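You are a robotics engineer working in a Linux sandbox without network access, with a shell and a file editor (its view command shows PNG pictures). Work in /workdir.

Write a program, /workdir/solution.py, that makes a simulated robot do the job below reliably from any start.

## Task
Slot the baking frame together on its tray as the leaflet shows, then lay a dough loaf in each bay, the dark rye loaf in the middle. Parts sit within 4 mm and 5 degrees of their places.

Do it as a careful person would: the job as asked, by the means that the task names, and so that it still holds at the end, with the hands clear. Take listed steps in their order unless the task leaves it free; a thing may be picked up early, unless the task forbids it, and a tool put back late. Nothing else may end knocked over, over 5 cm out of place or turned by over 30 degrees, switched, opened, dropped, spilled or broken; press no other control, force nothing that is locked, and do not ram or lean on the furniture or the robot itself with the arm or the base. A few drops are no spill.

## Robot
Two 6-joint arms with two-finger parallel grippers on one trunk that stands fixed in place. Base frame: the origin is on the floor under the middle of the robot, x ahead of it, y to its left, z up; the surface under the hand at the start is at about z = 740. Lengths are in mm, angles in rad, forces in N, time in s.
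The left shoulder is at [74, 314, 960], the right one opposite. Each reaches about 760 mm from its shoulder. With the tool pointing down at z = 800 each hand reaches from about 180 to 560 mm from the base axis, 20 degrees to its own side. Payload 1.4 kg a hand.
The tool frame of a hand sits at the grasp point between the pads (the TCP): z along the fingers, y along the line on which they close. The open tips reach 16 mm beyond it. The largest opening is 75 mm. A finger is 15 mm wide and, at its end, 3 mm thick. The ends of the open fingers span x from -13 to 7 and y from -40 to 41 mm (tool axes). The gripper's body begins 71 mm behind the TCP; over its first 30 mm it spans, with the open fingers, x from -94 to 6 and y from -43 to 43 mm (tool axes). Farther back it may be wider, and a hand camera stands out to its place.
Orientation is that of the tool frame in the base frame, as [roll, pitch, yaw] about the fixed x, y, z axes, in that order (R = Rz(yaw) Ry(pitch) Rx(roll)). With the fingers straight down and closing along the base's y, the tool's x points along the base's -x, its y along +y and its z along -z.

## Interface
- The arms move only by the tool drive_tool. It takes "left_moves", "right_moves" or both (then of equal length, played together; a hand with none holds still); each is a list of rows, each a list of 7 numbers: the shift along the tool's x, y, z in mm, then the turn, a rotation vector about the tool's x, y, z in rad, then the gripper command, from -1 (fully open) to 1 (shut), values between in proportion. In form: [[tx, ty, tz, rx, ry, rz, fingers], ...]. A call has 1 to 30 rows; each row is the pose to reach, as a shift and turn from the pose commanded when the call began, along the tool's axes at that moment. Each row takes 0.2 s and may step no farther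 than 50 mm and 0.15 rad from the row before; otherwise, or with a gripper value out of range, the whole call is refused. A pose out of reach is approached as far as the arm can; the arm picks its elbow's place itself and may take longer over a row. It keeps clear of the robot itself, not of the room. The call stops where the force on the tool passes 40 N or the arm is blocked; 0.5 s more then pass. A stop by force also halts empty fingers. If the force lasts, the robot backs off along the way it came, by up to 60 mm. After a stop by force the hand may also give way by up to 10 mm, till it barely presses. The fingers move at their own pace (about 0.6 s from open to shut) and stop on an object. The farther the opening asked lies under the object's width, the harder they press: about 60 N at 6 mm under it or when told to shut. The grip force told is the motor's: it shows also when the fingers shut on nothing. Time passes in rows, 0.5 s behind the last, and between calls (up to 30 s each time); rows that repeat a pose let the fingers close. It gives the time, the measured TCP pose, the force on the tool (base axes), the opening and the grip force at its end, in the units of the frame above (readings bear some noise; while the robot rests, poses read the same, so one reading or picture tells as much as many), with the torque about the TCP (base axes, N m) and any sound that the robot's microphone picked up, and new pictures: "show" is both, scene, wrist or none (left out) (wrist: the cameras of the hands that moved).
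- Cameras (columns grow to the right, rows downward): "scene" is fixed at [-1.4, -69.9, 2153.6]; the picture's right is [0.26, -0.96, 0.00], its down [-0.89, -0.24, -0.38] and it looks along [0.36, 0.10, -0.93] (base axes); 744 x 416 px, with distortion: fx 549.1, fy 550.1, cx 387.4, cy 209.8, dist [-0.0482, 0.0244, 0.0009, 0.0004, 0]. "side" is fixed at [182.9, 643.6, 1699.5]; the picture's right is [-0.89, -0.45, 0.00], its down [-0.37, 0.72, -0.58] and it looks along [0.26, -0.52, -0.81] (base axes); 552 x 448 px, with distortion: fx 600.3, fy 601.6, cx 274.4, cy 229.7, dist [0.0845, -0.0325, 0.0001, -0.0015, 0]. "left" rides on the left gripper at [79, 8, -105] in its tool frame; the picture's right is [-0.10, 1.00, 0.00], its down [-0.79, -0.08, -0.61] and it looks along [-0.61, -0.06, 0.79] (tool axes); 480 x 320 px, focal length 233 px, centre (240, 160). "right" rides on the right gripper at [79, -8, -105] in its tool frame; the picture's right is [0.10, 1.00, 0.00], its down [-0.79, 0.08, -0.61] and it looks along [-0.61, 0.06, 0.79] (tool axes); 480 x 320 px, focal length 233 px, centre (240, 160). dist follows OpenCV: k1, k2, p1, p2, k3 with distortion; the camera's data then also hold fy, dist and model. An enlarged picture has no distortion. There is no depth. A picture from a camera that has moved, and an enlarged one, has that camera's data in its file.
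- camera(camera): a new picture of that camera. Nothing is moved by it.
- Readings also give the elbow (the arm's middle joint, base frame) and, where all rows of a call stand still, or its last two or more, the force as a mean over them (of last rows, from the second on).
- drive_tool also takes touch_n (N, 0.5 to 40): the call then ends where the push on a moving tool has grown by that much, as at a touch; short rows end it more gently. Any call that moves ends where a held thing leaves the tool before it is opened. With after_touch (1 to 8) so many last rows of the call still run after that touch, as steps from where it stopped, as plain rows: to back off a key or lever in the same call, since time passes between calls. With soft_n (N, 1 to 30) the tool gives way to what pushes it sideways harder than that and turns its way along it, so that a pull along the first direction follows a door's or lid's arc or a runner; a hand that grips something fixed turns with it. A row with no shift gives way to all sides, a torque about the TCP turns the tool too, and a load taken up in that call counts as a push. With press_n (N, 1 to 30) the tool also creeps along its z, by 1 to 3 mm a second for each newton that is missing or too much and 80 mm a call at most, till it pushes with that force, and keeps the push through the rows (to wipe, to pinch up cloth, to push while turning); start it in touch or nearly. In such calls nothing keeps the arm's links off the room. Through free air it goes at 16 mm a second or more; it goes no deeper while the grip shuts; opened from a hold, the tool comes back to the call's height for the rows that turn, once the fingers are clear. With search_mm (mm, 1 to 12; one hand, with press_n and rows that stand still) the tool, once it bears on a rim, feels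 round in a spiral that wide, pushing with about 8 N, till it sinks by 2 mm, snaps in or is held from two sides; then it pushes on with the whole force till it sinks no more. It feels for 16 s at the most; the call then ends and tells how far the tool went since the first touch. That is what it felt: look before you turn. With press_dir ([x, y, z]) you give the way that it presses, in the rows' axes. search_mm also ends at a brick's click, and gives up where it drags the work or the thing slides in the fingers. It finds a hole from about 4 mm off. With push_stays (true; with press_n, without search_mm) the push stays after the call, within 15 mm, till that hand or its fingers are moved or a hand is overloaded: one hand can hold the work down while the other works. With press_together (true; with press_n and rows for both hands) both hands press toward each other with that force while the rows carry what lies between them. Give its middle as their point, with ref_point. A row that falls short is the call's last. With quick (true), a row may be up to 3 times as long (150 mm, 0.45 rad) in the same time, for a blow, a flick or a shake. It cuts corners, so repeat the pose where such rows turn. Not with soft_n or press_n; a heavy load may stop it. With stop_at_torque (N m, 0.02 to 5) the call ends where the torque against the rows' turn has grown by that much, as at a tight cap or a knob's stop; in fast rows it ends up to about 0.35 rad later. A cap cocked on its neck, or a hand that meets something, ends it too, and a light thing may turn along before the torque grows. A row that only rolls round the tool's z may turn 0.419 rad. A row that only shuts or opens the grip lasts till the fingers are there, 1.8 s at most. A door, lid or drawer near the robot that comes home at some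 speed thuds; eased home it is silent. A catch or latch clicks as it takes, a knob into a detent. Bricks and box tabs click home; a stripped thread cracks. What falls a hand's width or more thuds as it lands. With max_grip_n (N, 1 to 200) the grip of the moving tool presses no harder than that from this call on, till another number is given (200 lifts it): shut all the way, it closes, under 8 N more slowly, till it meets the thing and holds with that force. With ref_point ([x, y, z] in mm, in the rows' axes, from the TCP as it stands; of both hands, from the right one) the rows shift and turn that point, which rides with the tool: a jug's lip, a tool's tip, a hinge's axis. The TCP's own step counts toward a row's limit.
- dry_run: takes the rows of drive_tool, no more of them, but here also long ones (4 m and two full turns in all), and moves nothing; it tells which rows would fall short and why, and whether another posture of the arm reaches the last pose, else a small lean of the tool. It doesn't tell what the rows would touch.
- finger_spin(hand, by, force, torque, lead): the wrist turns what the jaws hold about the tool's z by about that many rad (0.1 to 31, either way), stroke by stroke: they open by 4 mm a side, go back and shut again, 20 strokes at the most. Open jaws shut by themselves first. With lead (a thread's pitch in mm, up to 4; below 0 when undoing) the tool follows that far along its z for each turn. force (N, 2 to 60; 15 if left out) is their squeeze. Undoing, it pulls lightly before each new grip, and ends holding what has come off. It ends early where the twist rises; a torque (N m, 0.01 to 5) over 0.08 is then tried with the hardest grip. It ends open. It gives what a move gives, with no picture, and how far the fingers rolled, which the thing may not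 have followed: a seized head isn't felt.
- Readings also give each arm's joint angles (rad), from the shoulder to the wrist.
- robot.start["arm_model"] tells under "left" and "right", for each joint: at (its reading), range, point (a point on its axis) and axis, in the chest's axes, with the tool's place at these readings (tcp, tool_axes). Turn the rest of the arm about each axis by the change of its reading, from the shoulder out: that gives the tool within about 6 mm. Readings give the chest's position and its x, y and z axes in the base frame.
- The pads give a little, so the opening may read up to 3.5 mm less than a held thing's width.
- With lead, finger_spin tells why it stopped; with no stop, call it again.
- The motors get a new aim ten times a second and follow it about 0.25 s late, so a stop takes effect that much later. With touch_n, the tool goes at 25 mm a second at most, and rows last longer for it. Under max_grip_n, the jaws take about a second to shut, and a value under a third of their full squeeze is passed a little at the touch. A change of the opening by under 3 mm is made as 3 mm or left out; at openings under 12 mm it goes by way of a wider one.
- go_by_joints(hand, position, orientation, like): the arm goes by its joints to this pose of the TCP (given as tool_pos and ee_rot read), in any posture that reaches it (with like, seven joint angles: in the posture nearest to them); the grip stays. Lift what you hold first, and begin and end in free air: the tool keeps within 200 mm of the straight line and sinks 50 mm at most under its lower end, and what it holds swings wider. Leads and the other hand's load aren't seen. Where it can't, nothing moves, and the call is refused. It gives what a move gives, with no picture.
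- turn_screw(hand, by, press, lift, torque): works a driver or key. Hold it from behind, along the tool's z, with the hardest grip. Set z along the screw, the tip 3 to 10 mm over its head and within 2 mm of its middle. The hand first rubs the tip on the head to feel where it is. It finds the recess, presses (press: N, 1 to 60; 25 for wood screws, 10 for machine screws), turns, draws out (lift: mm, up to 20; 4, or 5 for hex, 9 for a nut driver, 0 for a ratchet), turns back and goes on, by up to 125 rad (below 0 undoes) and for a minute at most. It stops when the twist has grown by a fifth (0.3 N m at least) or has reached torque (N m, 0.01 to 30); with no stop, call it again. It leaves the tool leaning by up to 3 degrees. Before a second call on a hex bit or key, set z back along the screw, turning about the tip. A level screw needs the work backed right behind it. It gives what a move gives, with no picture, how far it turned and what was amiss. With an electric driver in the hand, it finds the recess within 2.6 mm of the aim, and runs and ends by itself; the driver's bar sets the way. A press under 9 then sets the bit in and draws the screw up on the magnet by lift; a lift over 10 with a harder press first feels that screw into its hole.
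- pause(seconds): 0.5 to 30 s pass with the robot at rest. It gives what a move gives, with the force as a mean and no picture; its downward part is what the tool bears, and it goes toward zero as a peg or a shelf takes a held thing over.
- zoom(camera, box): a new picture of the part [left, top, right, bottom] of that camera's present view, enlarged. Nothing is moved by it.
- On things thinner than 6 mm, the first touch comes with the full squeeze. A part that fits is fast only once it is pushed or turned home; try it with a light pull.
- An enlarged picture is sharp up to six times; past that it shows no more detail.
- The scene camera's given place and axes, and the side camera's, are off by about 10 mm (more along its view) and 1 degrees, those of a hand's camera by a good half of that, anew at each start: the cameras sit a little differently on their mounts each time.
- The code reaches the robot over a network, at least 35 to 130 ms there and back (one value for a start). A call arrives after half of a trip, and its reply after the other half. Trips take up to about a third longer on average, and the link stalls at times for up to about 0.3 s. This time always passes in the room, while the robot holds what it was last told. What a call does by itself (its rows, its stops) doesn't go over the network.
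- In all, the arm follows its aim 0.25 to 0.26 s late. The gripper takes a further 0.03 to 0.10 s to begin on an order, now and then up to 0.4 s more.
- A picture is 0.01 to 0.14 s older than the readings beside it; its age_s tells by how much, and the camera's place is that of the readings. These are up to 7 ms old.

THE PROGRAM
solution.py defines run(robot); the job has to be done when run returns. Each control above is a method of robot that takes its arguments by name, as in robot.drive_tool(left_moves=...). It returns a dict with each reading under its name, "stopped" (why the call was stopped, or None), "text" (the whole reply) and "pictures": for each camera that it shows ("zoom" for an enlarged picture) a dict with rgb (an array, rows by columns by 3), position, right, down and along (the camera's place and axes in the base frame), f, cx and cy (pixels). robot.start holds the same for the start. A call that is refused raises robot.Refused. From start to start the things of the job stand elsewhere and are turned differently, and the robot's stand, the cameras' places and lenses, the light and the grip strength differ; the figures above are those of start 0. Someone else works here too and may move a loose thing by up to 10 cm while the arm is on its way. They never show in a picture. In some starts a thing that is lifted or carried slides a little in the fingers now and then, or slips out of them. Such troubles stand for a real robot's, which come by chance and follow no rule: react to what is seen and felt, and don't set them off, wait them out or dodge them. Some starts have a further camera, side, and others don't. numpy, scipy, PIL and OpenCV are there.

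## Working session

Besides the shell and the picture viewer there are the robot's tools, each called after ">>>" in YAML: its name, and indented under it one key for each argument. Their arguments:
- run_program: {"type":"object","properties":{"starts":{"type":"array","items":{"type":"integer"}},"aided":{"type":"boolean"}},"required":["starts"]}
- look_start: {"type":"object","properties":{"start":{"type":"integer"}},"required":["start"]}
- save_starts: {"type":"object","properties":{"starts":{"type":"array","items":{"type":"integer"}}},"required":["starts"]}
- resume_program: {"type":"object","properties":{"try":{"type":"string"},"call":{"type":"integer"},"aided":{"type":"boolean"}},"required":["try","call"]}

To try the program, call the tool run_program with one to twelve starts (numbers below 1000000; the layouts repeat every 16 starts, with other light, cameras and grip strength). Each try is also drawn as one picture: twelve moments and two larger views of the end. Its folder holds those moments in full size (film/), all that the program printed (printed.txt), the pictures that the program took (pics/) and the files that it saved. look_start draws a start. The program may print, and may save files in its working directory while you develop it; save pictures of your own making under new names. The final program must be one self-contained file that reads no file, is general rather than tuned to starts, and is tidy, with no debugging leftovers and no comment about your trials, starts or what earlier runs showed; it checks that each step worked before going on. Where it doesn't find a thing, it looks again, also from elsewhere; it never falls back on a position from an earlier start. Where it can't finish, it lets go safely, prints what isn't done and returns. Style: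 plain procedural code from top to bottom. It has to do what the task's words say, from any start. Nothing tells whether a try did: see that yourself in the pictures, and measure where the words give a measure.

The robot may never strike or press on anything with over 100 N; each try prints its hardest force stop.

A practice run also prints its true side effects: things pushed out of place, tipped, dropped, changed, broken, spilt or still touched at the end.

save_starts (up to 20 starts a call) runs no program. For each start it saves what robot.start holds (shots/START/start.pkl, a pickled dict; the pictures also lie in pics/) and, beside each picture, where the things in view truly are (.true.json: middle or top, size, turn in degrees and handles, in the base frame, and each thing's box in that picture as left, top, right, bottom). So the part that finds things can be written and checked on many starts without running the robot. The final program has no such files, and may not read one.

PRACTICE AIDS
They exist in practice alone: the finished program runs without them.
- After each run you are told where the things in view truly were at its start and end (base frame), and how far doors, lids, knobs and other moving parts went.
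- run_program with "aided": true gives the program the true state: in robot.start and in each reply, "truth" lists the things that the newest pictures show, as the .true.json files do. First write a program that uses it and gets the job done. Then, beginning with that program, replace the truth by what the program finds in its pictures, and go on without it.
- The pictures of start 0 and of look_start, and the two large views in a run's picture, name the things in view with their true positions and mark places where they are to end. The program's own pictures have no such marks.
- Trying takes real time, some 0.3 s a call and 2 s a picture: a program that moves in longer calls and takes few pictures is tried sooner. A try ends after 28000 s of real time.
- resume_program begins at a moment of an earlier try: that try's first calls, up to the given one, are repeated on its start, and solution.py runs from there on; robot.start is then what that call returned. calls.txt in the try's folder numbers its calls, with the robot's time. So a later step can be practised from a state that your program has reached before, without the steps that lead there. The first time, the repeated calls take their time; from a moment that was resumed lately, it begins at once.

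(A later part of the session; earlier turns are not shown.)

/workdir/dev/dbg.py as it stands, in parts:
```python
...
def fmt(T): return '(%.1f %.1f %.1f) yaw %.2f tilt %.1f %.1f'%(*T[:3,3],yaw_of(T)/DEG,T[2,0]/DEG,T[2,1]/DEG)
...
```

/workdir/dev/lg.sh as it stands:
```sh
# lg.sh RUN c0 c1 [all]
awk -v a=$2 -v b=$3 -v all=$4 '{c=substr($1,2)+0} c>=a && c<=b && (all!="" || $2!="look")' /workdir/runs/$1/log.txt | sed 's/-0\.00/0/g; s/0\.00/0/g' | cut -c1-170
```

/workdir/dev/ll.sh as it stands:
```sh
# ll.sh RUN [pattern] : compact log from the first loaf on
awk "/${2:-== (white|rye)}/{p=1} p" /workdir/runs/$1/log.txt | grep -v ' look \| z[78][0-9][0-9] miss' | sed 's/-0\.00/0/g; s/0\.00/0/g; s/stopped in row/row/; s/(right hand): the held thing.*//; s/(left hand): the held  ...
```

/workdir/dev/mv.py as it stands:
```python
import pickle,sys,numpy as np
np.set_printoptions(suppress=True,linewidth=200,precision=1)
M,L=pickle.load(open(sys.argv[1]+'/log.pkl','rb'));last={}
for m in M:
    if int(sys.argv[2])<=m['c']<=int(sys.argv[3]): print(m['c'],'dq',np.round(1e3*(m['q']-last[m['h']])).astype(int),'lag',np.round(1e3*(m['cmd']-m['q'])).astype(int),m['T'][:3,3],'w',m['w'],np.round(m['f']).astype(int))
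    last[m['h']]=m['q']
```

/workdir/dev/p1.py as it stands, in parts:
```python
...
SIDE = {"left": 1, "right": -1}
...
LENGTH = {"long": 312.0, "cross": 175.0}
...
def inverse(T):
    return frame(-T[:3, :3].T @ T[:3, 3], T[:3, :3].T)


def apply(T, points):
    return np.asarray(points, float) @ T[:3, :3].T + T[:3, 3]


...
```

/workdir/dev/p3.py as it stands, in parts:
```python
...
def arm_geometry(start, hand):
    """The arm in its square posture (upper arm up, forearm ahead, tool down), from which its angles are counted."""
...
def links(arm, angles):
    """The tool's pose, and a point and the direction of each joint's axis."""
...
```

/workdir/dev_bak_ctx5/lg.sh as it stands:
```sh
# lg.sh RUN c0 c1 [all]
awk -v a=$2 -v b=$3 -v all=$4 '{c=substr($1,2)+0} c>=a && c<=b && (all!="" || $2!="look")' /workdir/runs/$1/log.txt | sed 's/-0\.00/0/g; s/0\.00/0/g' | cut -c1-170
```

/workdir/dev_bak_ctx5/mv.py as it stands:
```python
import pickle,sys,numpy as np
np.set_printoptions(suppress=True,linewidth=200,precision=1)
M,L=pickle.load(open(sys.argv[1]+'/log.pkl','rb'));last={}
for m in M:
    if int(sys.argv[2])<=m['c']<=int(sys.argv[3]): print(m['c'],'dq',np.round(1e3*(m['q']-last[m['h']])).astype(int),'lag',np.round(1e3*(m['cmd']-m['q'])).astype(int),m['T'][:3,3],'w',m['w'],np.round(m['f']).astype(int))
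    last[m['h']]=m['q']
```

```bash
cd /workdir; sh dev/ll.sh 021_start10 "== long" 700; echo; sh dev/ll.sh 021_start59 "== long" 700
```

```text
c27   long -63.5 R0(u-0 t8); gm 1.4; LET FALL; DROPPED width 0.0; SEARCH; found long 0.8 0.8 (431.2 -22.9 747.1) yaw 90.6 tilt -6.8 56.7; examined long 572/625 (434.2 -18.2 753.7) yaw 89.6 tilt 0.5 55.5;
c57   stand up long L0(u-0 t-0) (330 0 859.0) yaw 157.5 tilt 0 40.5; gm 2.4; gm 1.3; set aside inf (510 -50 740.0) yaw 90; in hand [-1 -0 -1.7 | 0.1 -0.2 -0.0] w11.5; SEARCH;
c99   long -63.5 R0(u20 t-0); gm 1.7; in hand [2.7 -0.1 1.7 | 0.1 -0.2 0.5] w11.5; left at [0.3 0.1 0 | 0 0 0.1];
c146   long 63.5 R4(u20 t24 l-6); gm 1.5; in hand [0.1 -0.2 0.3 | -0 -0.6 0.4] w11.5; left at [0.6 1.1 0 | 0 0 0.1];
c200   cross -132 L4(u20 t32); gm 1.7; in hand [1 -0.1 0.6 | 0 0.3 -0.1] w11.5; seated [-0.4 0.7 2.5 | 0.2 0.5 -0.1]; left at [-0.6 0.6 0 | 0 0 -0.0];
c249   cross -44 L0(u20 t8); gm 0.4; LET FALL; DROPPED width 0.0; SEARCH; found cross 0.6 0.9 (381.1 -63.3 806.5) yaw 13.7 tilt -1.5 -56.9; examined cross 421/464 (381.4 -63 805.3) yaw 14.1 tilt -0.2 -57.3;
c276   stand up cross R2(u40 t24) (330 -120 871.6) yaw 180 tilt 0 -40.5; gm 0.7; SHORT row 12 (row 12: the arm would meet the robot's body; short by 4 mm and 0 rad); SHORT row 2 (row 2: the arm would meet the robot's body; short by 4 mm and 0 rad); SHORT row 6 (row 6: the arm would meet the robot's body; short by 3 mm and 0 rad); STOPPED row 22 (left hand): the force on the tool changed by as much as; SEARCH; found cross 0.7 0.8 (387.3 -68.2 805.7) yaw 13.5 tilt -0.3 -56.9; examined cross 427/456 (387.4 -67.5 806.0) yaw 13.4 tilt -0.3 -57.3;
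c325   stand up cross L2(u-35 t-0) (330 -120 872.4) yaw 22.5 tilt 0 -40.5; gm 1.2; gm 1.5; set aside 4.5 (240 160 740.0) yaw 90; in hand [2.4 -0.5 3.4 | -0 0.3 -0.2] w11.5; SEARCH;
c376   cross -44 L0(u20 t8); gm 1.4; in hand [-1.2 0 -0.3 | 0 0.5 0.0] w11.5; seated [-0.3 -0.7 0.3 | -0.1 0 0.1]; left at [-0.5 0.5 -0 | 0 0 0.0];
c413   cross 44 L0(u20 t-0); gm 1.7; in hand [-1.1 -0.2 3.4 | 0.2 0 -0.1] w11.5; seated [0.2 -0.2 2.1 | 0 0 0.2]; left at [-0.4 -0.1 0 | 0 0 0.1];
c458   cross 132 L1(u20 t-0); gm 0.7; in hand [0.6 -0.2 1.9 | 0 0.1 0.0] w11.5; seated [0.2 -0.2 1.5 | 0 0 0.0]; left at [-0.1 -0.6 0 | 0 0 0.3];
c493   white 88 R0(u6 t8); gm 1.4; LET FALL; DROPPED width 0.0; SEARCH; found white 0.7 0.7 (368 65.2 744.0) yaw -0.0; examined white 123/127 (368 64.4 744.9) yaw 0.5 tilt 0.8 0.8;
c526   rye 0 R0(u4 t-0); gm 1.2; LET FALL; DROPPED width 0.0; SEARCH; found rye 0.7 0.6 (369.4 -27.1 744.0) yaw 0.3; examined rye 105/106 (372.6 -26 743.9) yaw -0.9 tilt -2.2 1.4;
c553   white -88 R0(u4 t-0); gm 1.6; stray cross 72/117 -> 72/117 [-0.1 0 -0 | -0 0 -0.0]; in hand [-0.9 -0.1 -1.2 | 0 1.5 -0.0] w47.6; stray cross 64/110 -> 57/101 [-0.1 -0 -0 | -0 0 0.0]; stray cross 55/98 -> 53/93 [-3.1 1.4 -0 | -0 0 2.3]; left at [-1.7 1.5 0 | 0 0 -0.9]; inspect l(-1.2 1.4 -0.0) l(-0.4 1.5 0.0) c(1.2 0.4 -0.1) c(1.5 0.9 -0.2) c(0.7 0.1 -0.1) c(0.7 -0.1 -0.6) w(6 3.7 -0.8) r(4.4 7.2 -3.1) w(-1.8 2.2 -1;
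c601   nudge L6(u11 t8)[6 2.9 0 | 0 0 -0.5]; nudge miss [-0.4 0.2 -1.4 | -0.1 -0.3 -0.1]; nudge miss [3.9 -0 -1.4 | 0 0 0.2]; nudge miss [0 -0.4 -1.1 | 0 -0.5 -0.0]; STOPPED row 15; nudge miss [-0.3 -0.4 -1.1 | -0.1 -0.2 -0.1]; nudged [1.6 0.7 -2.1 | -0.2 -0.2 -0.0] w46.7;
c646   nudge L6(u-1 t8)[3.9 5.9 -0 | 0 0 -3.3]; nudge miss [-0.5 -0.3 -1.2 | -0 -0 -0.1]; nudge miss [10.4 1.3 0.8 | -0.2 1.5 0.3]; examined long 314/348 (445.1 -18 744.0) yaw 92.1 tilt -0.1 -0.2; inspect l(-2.6 -4.7 -0.2) l(-1.6 -4.2 -0.4) c(1.2 0.7 0.1) c(1 1.2 0.3) c(0.5 1.4 -0.3) c(0.8 1.6 -0.5) w(4.3 1.3 -1.1) r(4 6 -2.8) w(-2.2 1.7 -1.4);
c674   drag L3(u5 t-0)[0.8 1.6 0 | 0 0 -0.5]; gm 2.2; stray cross 60/145 -> 132/156 [-4.1 0.2 -0 | 0 0 0.4]; stray long 73/127 -> 82/118 [0.5 1.3 -0 | 0 0 0.5]; inspect l(-1.3 -0.7 1.2) l(0.2 -0.5 1.2) c(-3.9 1.3 -0.2) c(-2.1 0.8 -0.3) c(-1 0.9 -0.2) c(1.2 0 -0.4) w(2.1 0.7 -0.8) r(3.5 5.5 -4.5) w(-2.1 2 -1.6; inspect l(-1.3 -0.7 1.2) l(-0.3 -0.5 1.2) c(-3.8 1.3 -0.2) c(-2.1 0.8 -0.3) c(-0.7 0.9 -0.2) c(1.4 0.2 -0.4) w(2.2 0.8 -0.7) r(3.6 5.3 -4.6) w(-2.1 1;
c722   drag R4(u40 t-0)[-3.8 1.3 0 | 0 0 -0.2]; gm 0.8; inspect l(-0.1 0.6 0.6) l(-0.8 0.8 0.6) c(-0.5 0.1 0.5) c(-0.2 0.4 0.1) c(0.4 0.4 0.3) c(1.8 -0.1 0.1) w(2.9 0.8 0.2) r(3.3 5.2 -4.9) w(-1.9 2.2 -2.2; inspect l(-0 0.6 0.6) l(-0.7 0.8 0.6) c(-0.5 0.1 0.5) c(-0.2 0.4 0.1) c(0.3 0.4 0.3) c(1.6 -0.2 0.1) w(3 0.7 0.4) r(3.4 5.2 -4.9) w(-1.9 2 -2.0); FINAL l(-0 0.6 0.6) l(-0.7 0.8 0.6) c(-0.5 0.1 0.5) c(-0.2 0.4 0.1) c(0.3 0.4 0.3) c(1.6 -0.2 0.1) w(3 0.7 0.4) r(3.4 5.2 -4.9) w(-1.9 2 -2.0);



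c28   long -63.5 R0(u-0 t-0); gm 1.2; LET FALL; DROPPED width 0.0; SEARCH; found long 0.8 0.9 (397.6 -69.3 749.8) yaw 85.7 tilt -1.9 57.2; examined long 722/744 (396.8 -68.4 763.3) yaw 86.3 tilt -0 54.1;
c54   stand up long L0(u-0 t-0) (330 0 859.0) yaw -157.5 tilt 0 40.5; gm 1.8; SEARCH; found long 0.8 0.9 (396.7 -66.6 749.4) yaw 86.4 tilt -2.3 57.2; found rye 0.4 0.7 (152.8 -438.9 746.8) yaw 1.6 tilt 0.7 -2.8; examined long 708/734 (395.5 -65.7 766.0) yaw 86.3 tilt -0.1 53.3; examined rye 116/138 (153.8 -435.3 741.6) yaw 1.6 tilt 6.2 5.8;
c105   stand up long L0(u-0 t-0) (330 0 859.0) yaw 157.5 tilt 0 40.5; gm 2.2; gm 1.8; set aside 7.9 (450 40 740.0) yaw 90; in hand [2.2 0.1 -9.7 | -0.1 1.2 -0.1] w11.6; SEARCH;
c156   long -63.5 L1(u-0 t16); gm 1.5; STOPPED row 13; DROPPED width 0.0; SEARCH; found long 0.7 0.9 (455.4 40.5 740.0) yaw 89.5; examined long 601/611 (455.3 40.5 740.2) yaw 89.4 tilt -0.1 -0.3;
c182   long -63.5 R1(u-0 t16); gm 1.6; in hand [0.3 0.1 -0.8 | -0.2 0.8 0.1] w11.6; left at [-0.8 -0.1 0 | 0 0 0];
c226   long 63.5 R3(u20 t16 l-6); gm 1.0; in hand [0.5 -0 0.3 | 0 0.5 0.2] w11.6; left at [1.3 0.3 0 | 0 0 0.1];
c255   cross -132 R5(u5 t-0 l18); gm 2.1; in hand [2.2 0.3 -0.2 | 0.2 -1 -0.0] w11.6; seated [-0.3 -1.1 2.5 | -0.3 0.3 -0.1]; left at [0.1 0.5 0 | 0 0 -0.1];
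c308   cross -44 L1(u5 t8); gm 1.2; LET FALL; DROPPED width 0.0; SEARCH; found cross 0.7 0.7 (266.8 -15.7 751.2) yaw 144 tilt -2.8 56.5; examined cross 54/157 (295.5 -4.3 718.4) yaw 147.1 tilt 2.6 9.1; found cross 0.7 0.7 (265.9 -13.9 750.0) yaw 143.8 tilt -3.3 56.5; examined cross 65/251 (283.1 3.8 721.0) yaw 145 tilt -0.7 7.5;
c351   cross -44 L1(u5 t8); gm 1.5; in hand [1.4 0.2 2.3 | -0.1 -0.1 -0.0] w11.6; stray long 103/316 -> 272/306 [-0.7 -6.3 -0 | -0 0 -3.1]; PUT FAILED; in hand [-0.4 -0 1 | -0.1 3.2 -0.2] w11.6; stray cross 77/162 -> 156/178 [-3.3 -0.1 0 | 0 5.2 -0.0]; PUT FAILED; in hand [-10.3 0.1 3.6 | -0.1 21.8 -0.4] w11.6; PUT FAILED; set aside 3.4 (360 130 740.0) yaw 0; in hand [-10.7 -0.2 3.4 | -0 21.9 -0.6] w11.6; SEARCH; found cross 0.7 0.7 (259.3 -61 801.4) yaw 33.6 tilt 6.3 56.8; examined cross 579/587 (265.6 -61.2 793.8) yaw 28.2 tilt -21.4 51.8;
c466   stand up cross L2(u-35 t-0) (330 0 891.9) yaw 157.5 tilt 0 40.5; SEARCH;
c485   stand up cross R2(u-35 t-0) (330 0 892.3) yaw -45 tilt 0 40.5; SEARCH;
c499   stand up cross L2(u40 t24) (330 0 889.9) yaw 135 tilt 0 40.5; gm 1.4; SEARCH; found cross 0.7 0.7 (256.6 -72.6 745.8) yaw 32.3 tilt -4.8 57.1; examined cross 423/591 (286.1 -110.4 782.5) yaw 29.3 tilt -21.5 -51.6;
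c543   stand up cross R2(u40 t24) (330 -120 892.8) yaw -157.5 tilt 0 -40.5; SEARCH;
c557   stand up cross L3(u-35 t-16) (330 -120 893.0) yaw 22.5 tilt 0 -40.5; gm 0.8; SEARCH; found cross 0.7 0.7 (262.3 -62.5 800.5) yaw 35.9 tilt 9 56.4; examined cross 570/582 (269.1 -62.3 792.8) yaw 30.2 tilt -20.3 52.1;
c602   stand up cross L2(u-35 t-0) (330 0 889.3) yaw 157.5 tilt 0 40.5; gm 5.1; STOPPED row 9; DROPPED width 0.0; SEARCH; found cross 0.7 0.8 (267.1 -62.4 801.9) yaw 39.2 tilt 4.2 57.0; examined cross 562/583 (271.8 -64 791.7) yaw 35.1 tilt -18.8 52.3; FINAL l(-4.4 -10.6 -5.7) l(0.7 4.6 0.7) c(2.8 2.1 -1.8) c(inf inf inf) c(inf inf inf) c(inf inf inf) w(inf inf inf) r(inf inf inf) w(inf inf inf);
```

```bash
cd /workdir; sh dev/lg.sh 021_start10 601 665 1; python dev/mv.py runs/021_start10 646 658; cat dev/sh.py
```

```text
c601   look 726/773 273/342
c601 inspect l(-1.2 1.4 -0.0) l(-0.4 1.5 0.0) c(1.2 0.4 -0.1) c(1.5 0.9 -0.2) c(0.7 0.1 -0.1) c(0.7 -0.1 -0.6) w(6.0 3.7 -0.8) r(4.4 7.2 -3.1) w(-1.8 2.2 -1.6)
c601 == nudge L6(u11 t8)[6.0 2.9 0.0 | 0 0 -0.50]
c603   look 536/566 l d[-0.4 0.9 0.3 | 0.03 -0.05 -0.01]
c608   look 473/505 l d[0.1 -0.1 -0.2 | 0.09 0.07 -0.06]
c611 nudge miss [-0.4 0.2 -1.4 | -0.10 -0.31 -0.19]
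c616   look 476/517 l d[1.0 -0.9 -0.6 | 0.16 0.06 0.22]
c620 nudge miss [3.9 -0.0 -1.4 | 0.06 0.06 0.27]
c625   look 356/386 l d[0.1 -0.1 -0.1 | 0.03 -0.01 0.07]
c628 nudge miss [0.0 -0.4 -1.1 | 0.04 -0.58 -0.01]
c629 STOPPED stopped in row 15 (left hand): the held thing left the tool; the commanded 
c633   look 431/466 l d[-0.5 0.9 0.5 | -0.14 -0.05 -0.14]
c636 nudge miss [-0.3 -0.4 -1.1 | -0.14 -0.20 -0.12]
c642 nudged [1.6 0.7 -2.1 | -0.29 -0.28 -0.01] w46.7
c646 == nudge L6(u-1 t8)[3.9 5.9 -0.0 | 0 0 -3.36]
c649   look 671/700 l d[-0.1 0.0 -0.1 | -0.08 -0.07 -0.08]
c652   look 540/576 l d[0.4 -0.4 0.0 | 0.03 0.01 0]
c652 nudge miss [-0.5 -0.3 -1.2 | -0.05 -0.03 -0.10]
c657   look 175/571 l d[1.0 -0.7 -0.5 | 0.08 -0.02 0.06]
c657 nudge miss [10.4 1.3 0.8 | -0.28 1.51 0.39]
646 dq [  8 -40 -33  72  -2  -4] lag [  1 -25 -11   6   3  -7] [363.5  70.7 846.5] w 55.7 [ 0 -1 -3]
647 dq [-2  1  0  0  0  0] lag [ 2 -1  0  0  0  0] [363.1  70.3 846.2] w 55.7 [ 1 -1  0]
648 dq [-205  158 -267  138    5  206] lag [-8 17 -1 -2  9 11] [332.7 -20.9 846.9] w 55.7 [-5  8 -2]
650 dq [ -5  25  54 -82  -3   7] lag [ -6  22   9 -11  -7   7] [331.1 -22.1 824.2] w 55.7 [1 0 3]
651 dq [   0   70   46 -115    0   -1] lag [  0  20  16 -18  -8 -11] [332.3 -22.1 784.3] w 55.7 [-1  0  4]
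653 dq [  0   6   7 -13 -11  -2] lag [ 0 14 10 -5  2 -9] [330.5 -23.2 780.6] w 35.9 [-3  4  2]
654 dq [ 0 -1  1 -1  0 -2] lag [ 0 15  9 -5  2 -7] [330.5 -23.2 780.8] w 54.1 [1 0 3]
655 dq [ 0  0  1 -1 -2  0] lag [-1 15  8 -4  4 -7] [330.5 -23.3 780.8] w 54.3 [1 0 4]
656 dq [ 20  29 -55  47  -7 -23] lag [ 16  23 -19  -5  26 -13] [337.3 -20.6 780.7] w 54.5 [-9  5  1]
658 dq [ -6 -85 -34 119  -1   4] lag [ -7 -30  -5  -3   2  11] [332.6 -19.4 823.5] w 56.1 [ 2  0 -3]
exec(open('/workdir/dev/lib.py').read())
def crop(i):
    m=i.max(2)>12; return i[:np.flatnonzero(m.sum(1)>20)[-1]+1,:np.flatnonzero(m.sum(0)>20)[-1]+1]
ims=[crop(cv2.imread('%s/l%03d.jpg'%(sys.argv[1],int(c)))) for c in sys.argv[2:]]
ims=[cv2.resize(i,(int(i.shape[1]*260/i.shape[0]),260),interpolation=cv2.INTER_AREA) for i in ims]
rows=[[]]
for i in ims:
    if sum(j.shape[1] for j in rows[-1])+i.shape[1]>1300 and rows[-1]: rows.append([])
    rows[-1].append(i)
sheet([np.hstack(r) for r in rows],1,'/workdir/v/a.png')
```

```bash
cd /workdir; python dev/sh.py runs/021_start10 649 652 657
```

```text
(no output)
```

View /workdir/v/a.png

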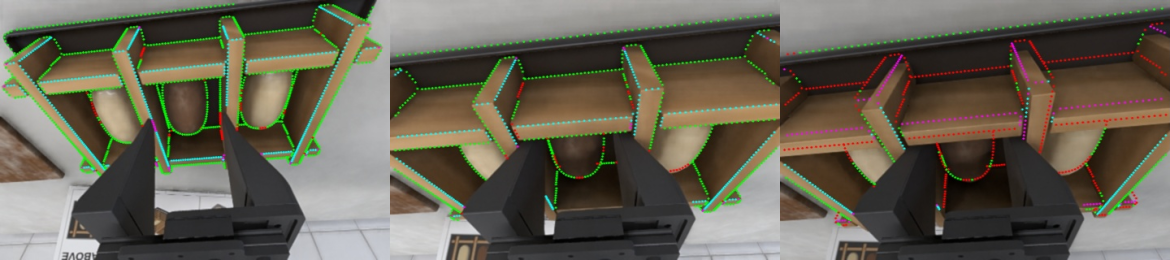

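```bash
cd /workdir; sh dev/lg.sh 021_start59 54 80 1; sh dev/lg.sh 021_start59 320 351 1;  sh dev/lg.sh 021_start59 466 520 1; ls runs/021_start59/l3[2-5]*.jpg | xargs -n1 basename | tr '\n' ' '
```

```text
c54   look 282/306 r d[-0.6 -0.5 -0.4 | 0.01 -0.05 -0.19]
c54   look 205/214 223/228 185/189 108/112 l:0.96
c54 examined long 722/744 (396.8 -68.4 763.3) yaw 86.35 tilt -0.0 54.1
c54 == stand up long L0(u-0 t-0) (330.0 0.0 859.0) yaw -157.50 tilt 0.0 40.5
c59   look 402/452 161/166 274/295 r d[1.1 1.5 0.1 | 0.07 0.29 -0.08] l:0.97
c61   look 246/265 r d[0.3 0.5 0.1 | -0.16 0.15 -0.14]
c63   look 190/197 r d[-0.5 0.3 -0.4 | -0.05 0.26 -0.04]
c65 grip miss 1.8
c74   look 451/498 233/266 189/240 l d[-0.9 5.2 -1.5 | 0.09 -0.75 0.44] l:0.94
c76   look 223/244 l d[-0.5 -0.8 -1.0 | -0.05 -0.01 0.17]
c323 LET FALL
c325 DROPPED width 0.0
c326 SEARCH
c332 found cross 0.72 0.73 (266.8 -15.7 751.2) yaw 144.09 tilt -2.8 56.5
c337   look 322/392 l d[-0.2 0.1 0.1 | -0.01 -0.09 -0.03]
c339   look 410/457 l d[-0.0 -1.0 -0.4 | 0.08 0.12 -0.04]
c339   look 5/47 41/64 6/23 0/22 c:0.60
c339 examined cross 54/157 (295.5 -4.3 718.4) yaw 147.13 tilt 2.6 9.1
c344 found cross 0.71 0.70 (265.9 -13.9 750.0) yaw 143.85 tilt -3.3 56.5
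c349   look 311/390 l d[-0.0 0.6 -0.2 | -0.07 -0.03 0.02]
c351   look 416/464 l d[-0.1 -0.8 -0.1 | 0.03 0.04 0.01]
c351   look 6/63 52/103 4/38 1/45 c:0.48
c351 examined cross 65/251 (283.1 3.8 721.0) yaw 145.01 tilt -0.7 7.5
c351 == cross -44.0 L1(u5 t8)
c466   look 390/441 l d[0.2 -0.3 0.5 | -0.02 -0.02 -0.05]
c466   look 234/235 119/120 113/115 112/116 c:0.98
c466 examined cross 579/587 (265.6 -61.2 793.8) yaw 28.29 tilt -21.4 51.8
c466 == stand up cross L2(u-35 t-0) (330.0 0.0 891.9) yaw 157.50 tilt 0.0 40.5
c472   look 434/473 302/310 538/582 r d[0.2 -1.3 0.3 | 0.15 -0.10 0.10] c:0.98
c474   look 507/529 r d[0.6 0.8 0.6 | 0.08 -0.02 -0.17]
c478   look 377/385 r d[0.0 -0.6 -0.7 | 0.07 0.02 0.11]
c480 SEARCH
c485 == stand up cross R2(u-35 t-0) (330.0 0.0 892.3) yaw -45.00 tilt 0.0 40.5
c490   look 110/140 486/499 492/521 l d[-1.9 -0.3 -0.3 | 0.46 0.03 0.03] c:0.95
c492   look 511/547 l d[-0.3 0.1 0.1 | -0.09 -0.15 -0.01]
c493 SEARCH
c499 == stand up cross L2(u40 t24) (330.0 0.0 889.9) yaw 135.00 tilt 0.0 40.5
c503   look 477/497 306/321 609/642 r d[0.6 0.1 0.1 | 0.06 0.04 0.08] c:0.97
c505   look 627/668 r d[0.1 0.2 0.2 | 0.06 0.07 -0.08]
c507   look 537/590 r d[-0.1 -0.0 -0.3 | 0.04 0.05 0.06]
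c507 grip miss 1.4
c516   look 484/543 135/148 347/379 l d[0.2 -0.0 -1.2 | -0.37 -0.07 0.10] c:0.94
c518   look 319/358 l d[0.8 -0.0 -0.1 | -0.03 0.16 -0.13]
l337.jpg l339.jpg l349.jpg l351.jpg l355.jpg l357.jpg l359.jpg 
```

```bash
cd /workdir; python dev/sh.py runs/021_start59 339 76 478; python dev/mv.py runs/021_start59 75 80;  python dev/mv.py runs/021_start59 473 480; python dev/mv.py runs/021_start59 491 493; python dev/mv.py runs/021_start59 517 521
```

```text
75 dq [   1  219   12 -222   11 -125] lag [ 5 14  3 -8 11 -7] [338.3  54.1 941.6] w 26.1 [-1 -1  3]
77 dq [  67   19 -178  190  -42   -2] lag [  6 -18 -20  20  -8  -5] [360.5  60.6 974.3] w 26.1 [-2 -2 -5]
78 dq [ 891 -240  -84  771  319 1386] lag [  6  12 -23  20  -5  12] [239.3 388.6 969.7] w 26.1 [-3 -1 -4]
79 dq [ 720  457 -393  181   78  385] lag [  6  12 -18  12  10   7] [170.6 539.9 968.7] w 26.1 [-3 -4 -3]
80 dq [ -256   -91    78   487  -671 -1655] lag [ -4  15   5  19   3 -14] [ 423.9 -137.6  875.9] w 54.5 [-2  1  0]
473 dq [  -7  121 -116    2    8   12] lag [ -5  20 -14  14  10   6] [328.7 -81.2 864.6] w 68.4 [-8 -3  1]
475 dq [ -2 -18   0 -12  -1  -3] lag [ -9 -30  -1 -18   3 -11] [331.5 -79.6 868.6] w 68.4 [ 3  3 -1]
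476 dq [  0   9   1 -13  -9  -7] lag [ -2  20  -1  -9  -6 -10] [333.5 -79.6 864.2] w 68.4 [-4 -1  1]
477 dq [  42    9  267 -253   21  -51] lag [  9  36  28 -50  15   1] [299.6 -79.  801.4] w 68.4 [ 4 -1  7]
479 dq [ -28   -7 -152  168   -7   26] lag [ -7  21 -21  20 -10   7] [317.3 -80.7 839.8] w 68.4 [-7 -3  0]
480 dq [  -8 -122    5  106    0    9] lag [ -5 -28  13  -8  -9   4] [309.7 -88.3 890.9] w 68.4 [6 5 0]
491 dq [  -2  134 -151   10  -21    7] lag [ -6  15   3 -20 -12   6] [308.8 -58.5 841.2] w 67.9 [-6  8  0]
493 dq [  16 -185  192    0   21  -22] lag [  4 -28  10  14   8  -7] [296.2 -31.4 879.5] w 67.9 [ 7 -9  0]
517 dq [ -48  -35  156 -223   11   85] lag [ -8 -22  10 -12  18  12] [335.4 100.9 959.2] w 26.1 [8 1 1]
519 dq [  1 -10   0   6  -5   0] lag [ -3 -16  -4  15 -14  -2] [334.4 101.5 962.8] w 26.1 [ 4 -1 -1]
520 dq [-139   68  148 -345   18  213] lag [ -7  18  11 -16  14   9] [321.1  50.4 906.6] w 26.1 [1 2 2]
```

View /workdir/v/a.png

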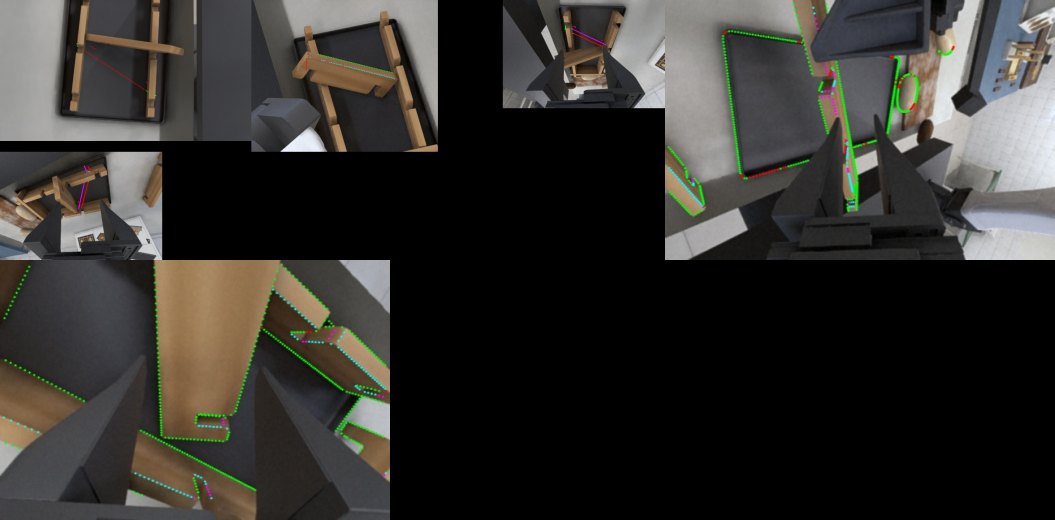

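```bash
cd /workdir; cat dev/lib.py | head -40; cat > /tmp/t1.py <<'E'
exec(open('/workdir/dev/lib.py').read())
mv,lk=pickle.load(open('runs/021_start59/log.pkl','rb'))
for c in (74,76,472,474,478,490,492,516,518):
    L=[l for l in lk if l['c']==c][0]
    tool=L['tool']
    k,T,_=min([t for t in L['things'] if t[0] in LENGTH and abs(t[1][2,2])<.9],key=lambda t:np.linalg.norm(t[1][:3,3]-tool[:3,3]))
    D=inverse(T)@tool
    m=[m for m in mv if m['c']<c][-1]
    print(c,k,fmt(T),'tool in board',D[:3,3].round(1),'z',D[:3,2].round(2),'y',D[:3,1].round(2),m['h'],m['q'].round(2))
E
python /tmp/t1.py; python - <<'E'
exec(open('/workdir/dev/lib.py').read())
s=pickle.load(open('/workdir/shots/0/start.pkl','rb'))
print(arm_geometry(s,'left')['limits'].T)
E
```

```text
import glob
for _f in sorted(glob.glob('/workdir/dev/p[0-9].py'))+['/workdir/dev/dbg.py']: exec(compile(open(_f).read(),_f,'exec'))
KIND={'frame baking tray':'tray','long frame side':'long','frame cross board':'cross','rye dough loaf':'rye','white dough loaf':'white','floured loaf board':'plank','baking frame leaflet':'leaflet'}
def rpose(r,h): return frame(r[h+'_tool_pos'],Rotation.from_euler('xyz',r[h+'_ee_rot']).as_matrix())
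HANDS=tuple(SIDE)
import json,os
def loadpic(f):
    j=json.load(open(f[:-4]+'.json'));j['rgb']=cv2.imread(f)[:,:,::-1].copy();return j
def truth_of(s):
    d={}
    for f in glob.glob(f'/workdir/shots/{s%16}/pics/*.true.json'):
        for t in json.load(open(f))['things']: d[t['name'],tuple(t['centre'])]=t
    return list(d.values())
def tnode(t,cov=None):
    k=KIND[t['name']];c=t['centre']
    return node(upright(c[0],c[1],740 if k in('long','cross','tray') and c[2]<769 else c[2]-t['size'][2]/2,t['yaw']*DEG),spread((1,1,.05),(.05,.05,1)) if cov is None else cov,shape=SHAPES[k],kind=k)
def callpics(run):
    calls=[l.split() for l in open(run+'/calls.txt') if l[0].isdigit()]
    cs=[int(c[0]) for c in calls if c[3] in('camera','zoom')]
    fs_=sorted([f for f in glob.glob(run+'/pics/*.png') if not os.path.basename(f).startswith('000_')],key=lambda f:int(os.path.basename(f).split('_')[0]))
    assert len(cs)==len(fs_),(len(cs),len(fs_))
    return dict(zip(cs,fs_))
def relook(run,c):
    """views and things of a logged look"""
    M,L=pickle.load(open(run+'/log.pkl','rb'));P=callpics(run);l=[l for l in L if l['c']==c][0];n=len(l['cams']);views=[]
    for k,T in enumerate(l['cams']):
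        f=P[c-n+1+k];p=loadpic(f);name=f[:-4].split('_')[-1]
        if name=='zoom': name='scene' if T[2,3]>1950 else 'side'
        g=l['gains'][k] if 'gains' in l else colour_cast([loadpic(f'{run}/pics/000_{name}.png')]+([loadpic([x for x in P.values() if name in x][0])] if name in SIDE else []))
        views.append(make_view(p,node(T,spread(1,.2),gains=g),l['screens'][k] if 'screens' in l else ()))
    return views,[node(T,None,kind=k,shape=SHAPES[k]) for k,T,h in l['things']]
74 long (337.6 6.4 854.1) yaw -162.59 tilt -6.0 39.8 tool in board [ -6.7  32.5 145.6] z [ 0.01  0.01 -1.  ] y [-0.12  0.99  0.01] left [-0.67 -0.34  0.83 -1.17 -0.32 -1.92]
76 long (337.8 6.4 854.1) yaw -162.53 tilt -5.9 39.8 tool in board [-23.2  26.4  93.9] z [ 0.  0. -1.] y [0. 1. 0.] left [-0.67 -0.12  0.84 -1.39 -0.31 -2.05]
472 cross (265.6 -61.3 794.4) yaw 28.24 tilt -21.4 51.7 tool in board [-11.  104.9  23.6] z [ 0.   -1.    0.01] y [ 0.   -0.01 -1.  ] right [ 0.54  0.78 -0.31 -0.08  0.24 -0.02]
474 cross (265.8 -61.6 794.4) yaw 28.25 tilt -21.5 51.7 tool in board [15.9 90.2 26.3] z [-0. -1. -0.] y [-0.01  0.   -1.  ] right [ 0.53  0.9  -0.43 -0.08  0.25 -0.01]
478 cross (265.7 -61.3 794.2) yaw 28.32 tilt -21.5 51.7 tool in board [17.1 22.4 28. ] z [-0. -1.  0.] y [ 0.02 -0.   -1.  ] right [ 0.57  0.9  -0.16 -0.36  0.26 -0.07]
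490 cross (266.7 -59.3 790.8) yaw 28.39 tilt -21.7 51.7 tool in board [  5.2  81.6 -20. ] z [ 0.29 -0.96  0.06] y [-0.01 -0.06 -1.  ] left [-0.83  0.94 -0.63 -0.08 -0.02  1.31]
492 cross (267.1 -59.8 791.0) yaw 28.34 tilt -21.7 51.8 tool in board [15.7 63.1  5. ] z [ 0.27 -0.96  0.06] y [-0.01 -0.07 -1.  ] left [-0.84  1.08 -0.78 -0.07 -0.05  1.31]
516 cross (330.6 0.3 891.1) yaw 134.89 tilt -0.1 40.2 tool in board [ 76.8   4.6 132. ] z [-0.38  0.01 -0.93] y [ 0.02 -1.   -0.02] left [-0.25  0.43 -0.1  -0.25 -0.83 -0.34]
518 cross (330.6 0.4 891.0) yaw 134.81 tilt -0.2 40.4 tool in board [ 68.5  -4.3 100.7] z [-0.39 -0.01 -0.92] y [ 0.01 -1.    0.01] left [-0.3   0.4   0.06 -0.47 -0.82 -0.25]
[[-3.02 -1.54 -1.54 -3.11 -1.54 -2.06]
 [ 2.58  2.06  1.48 -0.03  1.54  2.06]]
```

```bash
cd /workdir; sh dev/lg.sh 021_start10 283 312 ; cat > /tmp/t1.py <<'E'
exec(open('/workdir/dev/lib.py').read())
mv,lk=pickle.load(open('runs/021_start10/log.pkl','rb'))
s=pickle.load(open('/workdir/shots/10/start.pkl','rb'))
A={h:arm_geometry(s,h) for h in SIDE}
for m in mv:
    if 285<=m['c']<=306:
        T,p,a=links(A[m['h']],m['q'])
        print(m['c'],m['h'][0],m['q'].round(2),'tcp',T[:3,3].round(),'wrist',p[3].round(),p[4].round(),'cam',apply(T,(80,0,-106)).round(),np.round(m['f']))
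E
python /tmp/t1.py
```

```text
c290 grip miss 0.7
c299 SHORT row 12 (row 12: the arm would meet the robot's body; short by 4.0 mm and 0.0 rad)
c301 SHORT row 2 (row 2: the arm would meet the robot's body; short by 4.0 mm and 0.0 rad)
c302 SHORT row 6 (row 6: the arm would meet the robot's body; short by 3.0 mm and 0.0 rad)
c309 STOPPED stopped in row 22 (left hand): the force on the tool changed by as much as 
c311 SEARCH
285 l [-1.06  0.7  -0.09 -0.63  0.12 -1.86] tcp [330. -56. 838.] wrist [ 267.  -71. 1072.] [ 287. -107.  999.] cam [395. -43. 953.] [ 2. -4.  0.]
286 l [-1.06  0.7  -0.09 -0.62  0.1  -1.87] tcp [328. -54. 837.] wrist [ 269.  -69. 1072.] [ 289. -105.  998.] cam [396. -41. 950.] [ 0. -2. -1.]
287 l [-1.06  0.7  -0.09 -0.62  0.11 -1.87] tcp [329. -55. 837.] wrist [ 269.  -70. 1072.] [ 289. -105.  999.] cam [396. -42. 951.] [-0. -0. -2.]
288 l [-1.06  0.7  -0.09 -0.62  0.12 -1.86] tcp [330. -54. 838.] wrist [ 269.  -70. 1072.] [ 289. -105.  999.] cam [396. -41. 953.] [ 0. -1. -1.]
289 l [-1.05  0.73 -0.06 -0.69  0.12 -1.86] tcp [333. -54. 817.] wrist [ 271.  -70. 1051.] [ 291. -106.  978.] cam [399. -41. 932.] [-1. -0.  3.]
291 l [-1.05  0.73 -0.06 -0.69  0.12 -1.87] tcp [334. -54. 817.] wrist [ 271.  -70. 1051.] [ 291. -105.  977.] cam [399. -41. 932.] [ 0. -1.  4.]
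292 l [-1.05  0.66 -0.15 -0.53  0.12 -1.87] tcp [335. -54. 867.] wrist [ 272.  -69. 1101.] [ 293. -105. 1028.] cam [400. -40. 982.] [-0. -0. -3.]
293 l [-0.84  0.87 -0.76 -0.41 -0.39 -0.16] tcp [ 353. -108.  931.] wrist [ 376.  -50. 1164.] [ 416.  -95. 1105.] cam [322.   3. 996.] [ 0. -2.  2.]
294 l [-0.73  0.83 -0.39 -0.93 -0.67  0.82] tcp [ 366. -143.  912.] wrist [ 406.   -7. 1088.] [ 458.  -53. 1042.] cam [301. -58. 992.] [ 7. -6. -1.]
295 r [-0.1  -0.37  0.72 -0.83  0.77 -0.25] tcp [ 296. -200.  995.] wrist [ 235. -319. 1179.] [ 304. -326. 1131.] cam [ 180. -248. 1038.] [ 2. -3.  3.]
299 r [-0.19 -0.51  0.93 -0.83  0.82 -0.13] tcp [ 253. -209.  960.] wrist [ 197. -326. 1146.] [ 262. -338. 1094.] cam [ 137. -258. 1002.] [4. 1. 2.]
299 l [-0.72  0.83 -0.39 -0.93 -0.67  0.82] tcp [ 366. -142.  912.] wrist [ 406.   -6. 1089.] [ 458.  -52. 1042.] cam [301. -58. 992.] [ 7. -5. -1.]
299 r [-0.19 -0.51  0.93 -0.83  0.82 -0.13] tcp [ 253. -209.  960.] wrist [ 197. -326. 1146.] [ 262. -338. 1094.] cam [ 137. -258. 1002.] [4. 1. 2.]
301 r [-0.19 -0.51  0.93 -0.83  0.82 -0.12] tcp [ 253. -210.  959.] wrist [ 197. -327. 1145.] [ 261. -340. 1093.] cam [ 137. -260. 1001.] [4. 1. 2.]
301 l [-0.72  0.83 -0.39 -0.93 -0.67  0.82] tcp [ 366. -143.  913.] wrist [ 406.   -6. 1089.] [ 458.  -52. 1042.] cam [301. -58. 992.] [ 6. -6. -2.]
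301 r [-0.19 -0.51  0.93 -0.83  0.82 -0.12] tcp [ 253. -210.  959.] wrist [ 197. -327. 1145.] [ 261. -340. 1093.] cam [ 137. -260. 1001.] [4. 1. 2.]
302 r [-0.26 -0.51  0.9  -0.71  0.86 -0.04] tcp [ 243. -217.  967.] wrist [ 195. -336. 1153.] [ 254. -351. 1096.] cam [ 128. -267. 1010.] [-0.  4. -3.]
302 l [-0.72  0.83 -0.39 -0.93 -0.67  0.82] tcp [ 366. -142.  913.] wrist [ 406.   -6. 1089.] [ 458.  -52. 1042.] cam [301. -58. 992.] [ 6. -5. -1.]
302 r [-0.26 -0.51  0.9  -0.71  0.86 -0.04] tcp [ 243. -217.  967.] wrist [ 195. -336. 1153.] [ 254. -351. 1096.] cam [ 128. -267. 1010.] [-0.  4. -3.]
303 r [-0.1  -0.37  0.75 -0.87  0.81 -0.24] tcp [ 293. -196.  992.] wrist [ 233. -318. 1172.] [ 302. -325. 1125.] cam [ 178. -248. 1032.] [-5. -1. -3.]
304 r [-0.1  -0.37  0.75 -0.87  0.81 -0.24] tcp [ 293. -196.  992.] wrist [ 233. -318. 1172.] [ 302. -325. 1125.] cam [ 178. -248. 1032.] [-1. -1. -0.]
305 r [-1.13  0.15  0.12 -0.26  0.03  0.44] tcp [ 161. -552.  975.] wrist [ 191. -582. 1215.] [ 208. -618. 1141.] cam [  97. -502. 1080.] [-2.  6. -2.]
306 l [-0.72  0.83 -0.39 -0.93 -0.67  0.82] tcp [ 365. -142.  912.] wrist [ 406.   -6. 1089.] [ 458.  -52. 1042.] cam [301. -58. 992.] [ 0. -0. -0.]
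```

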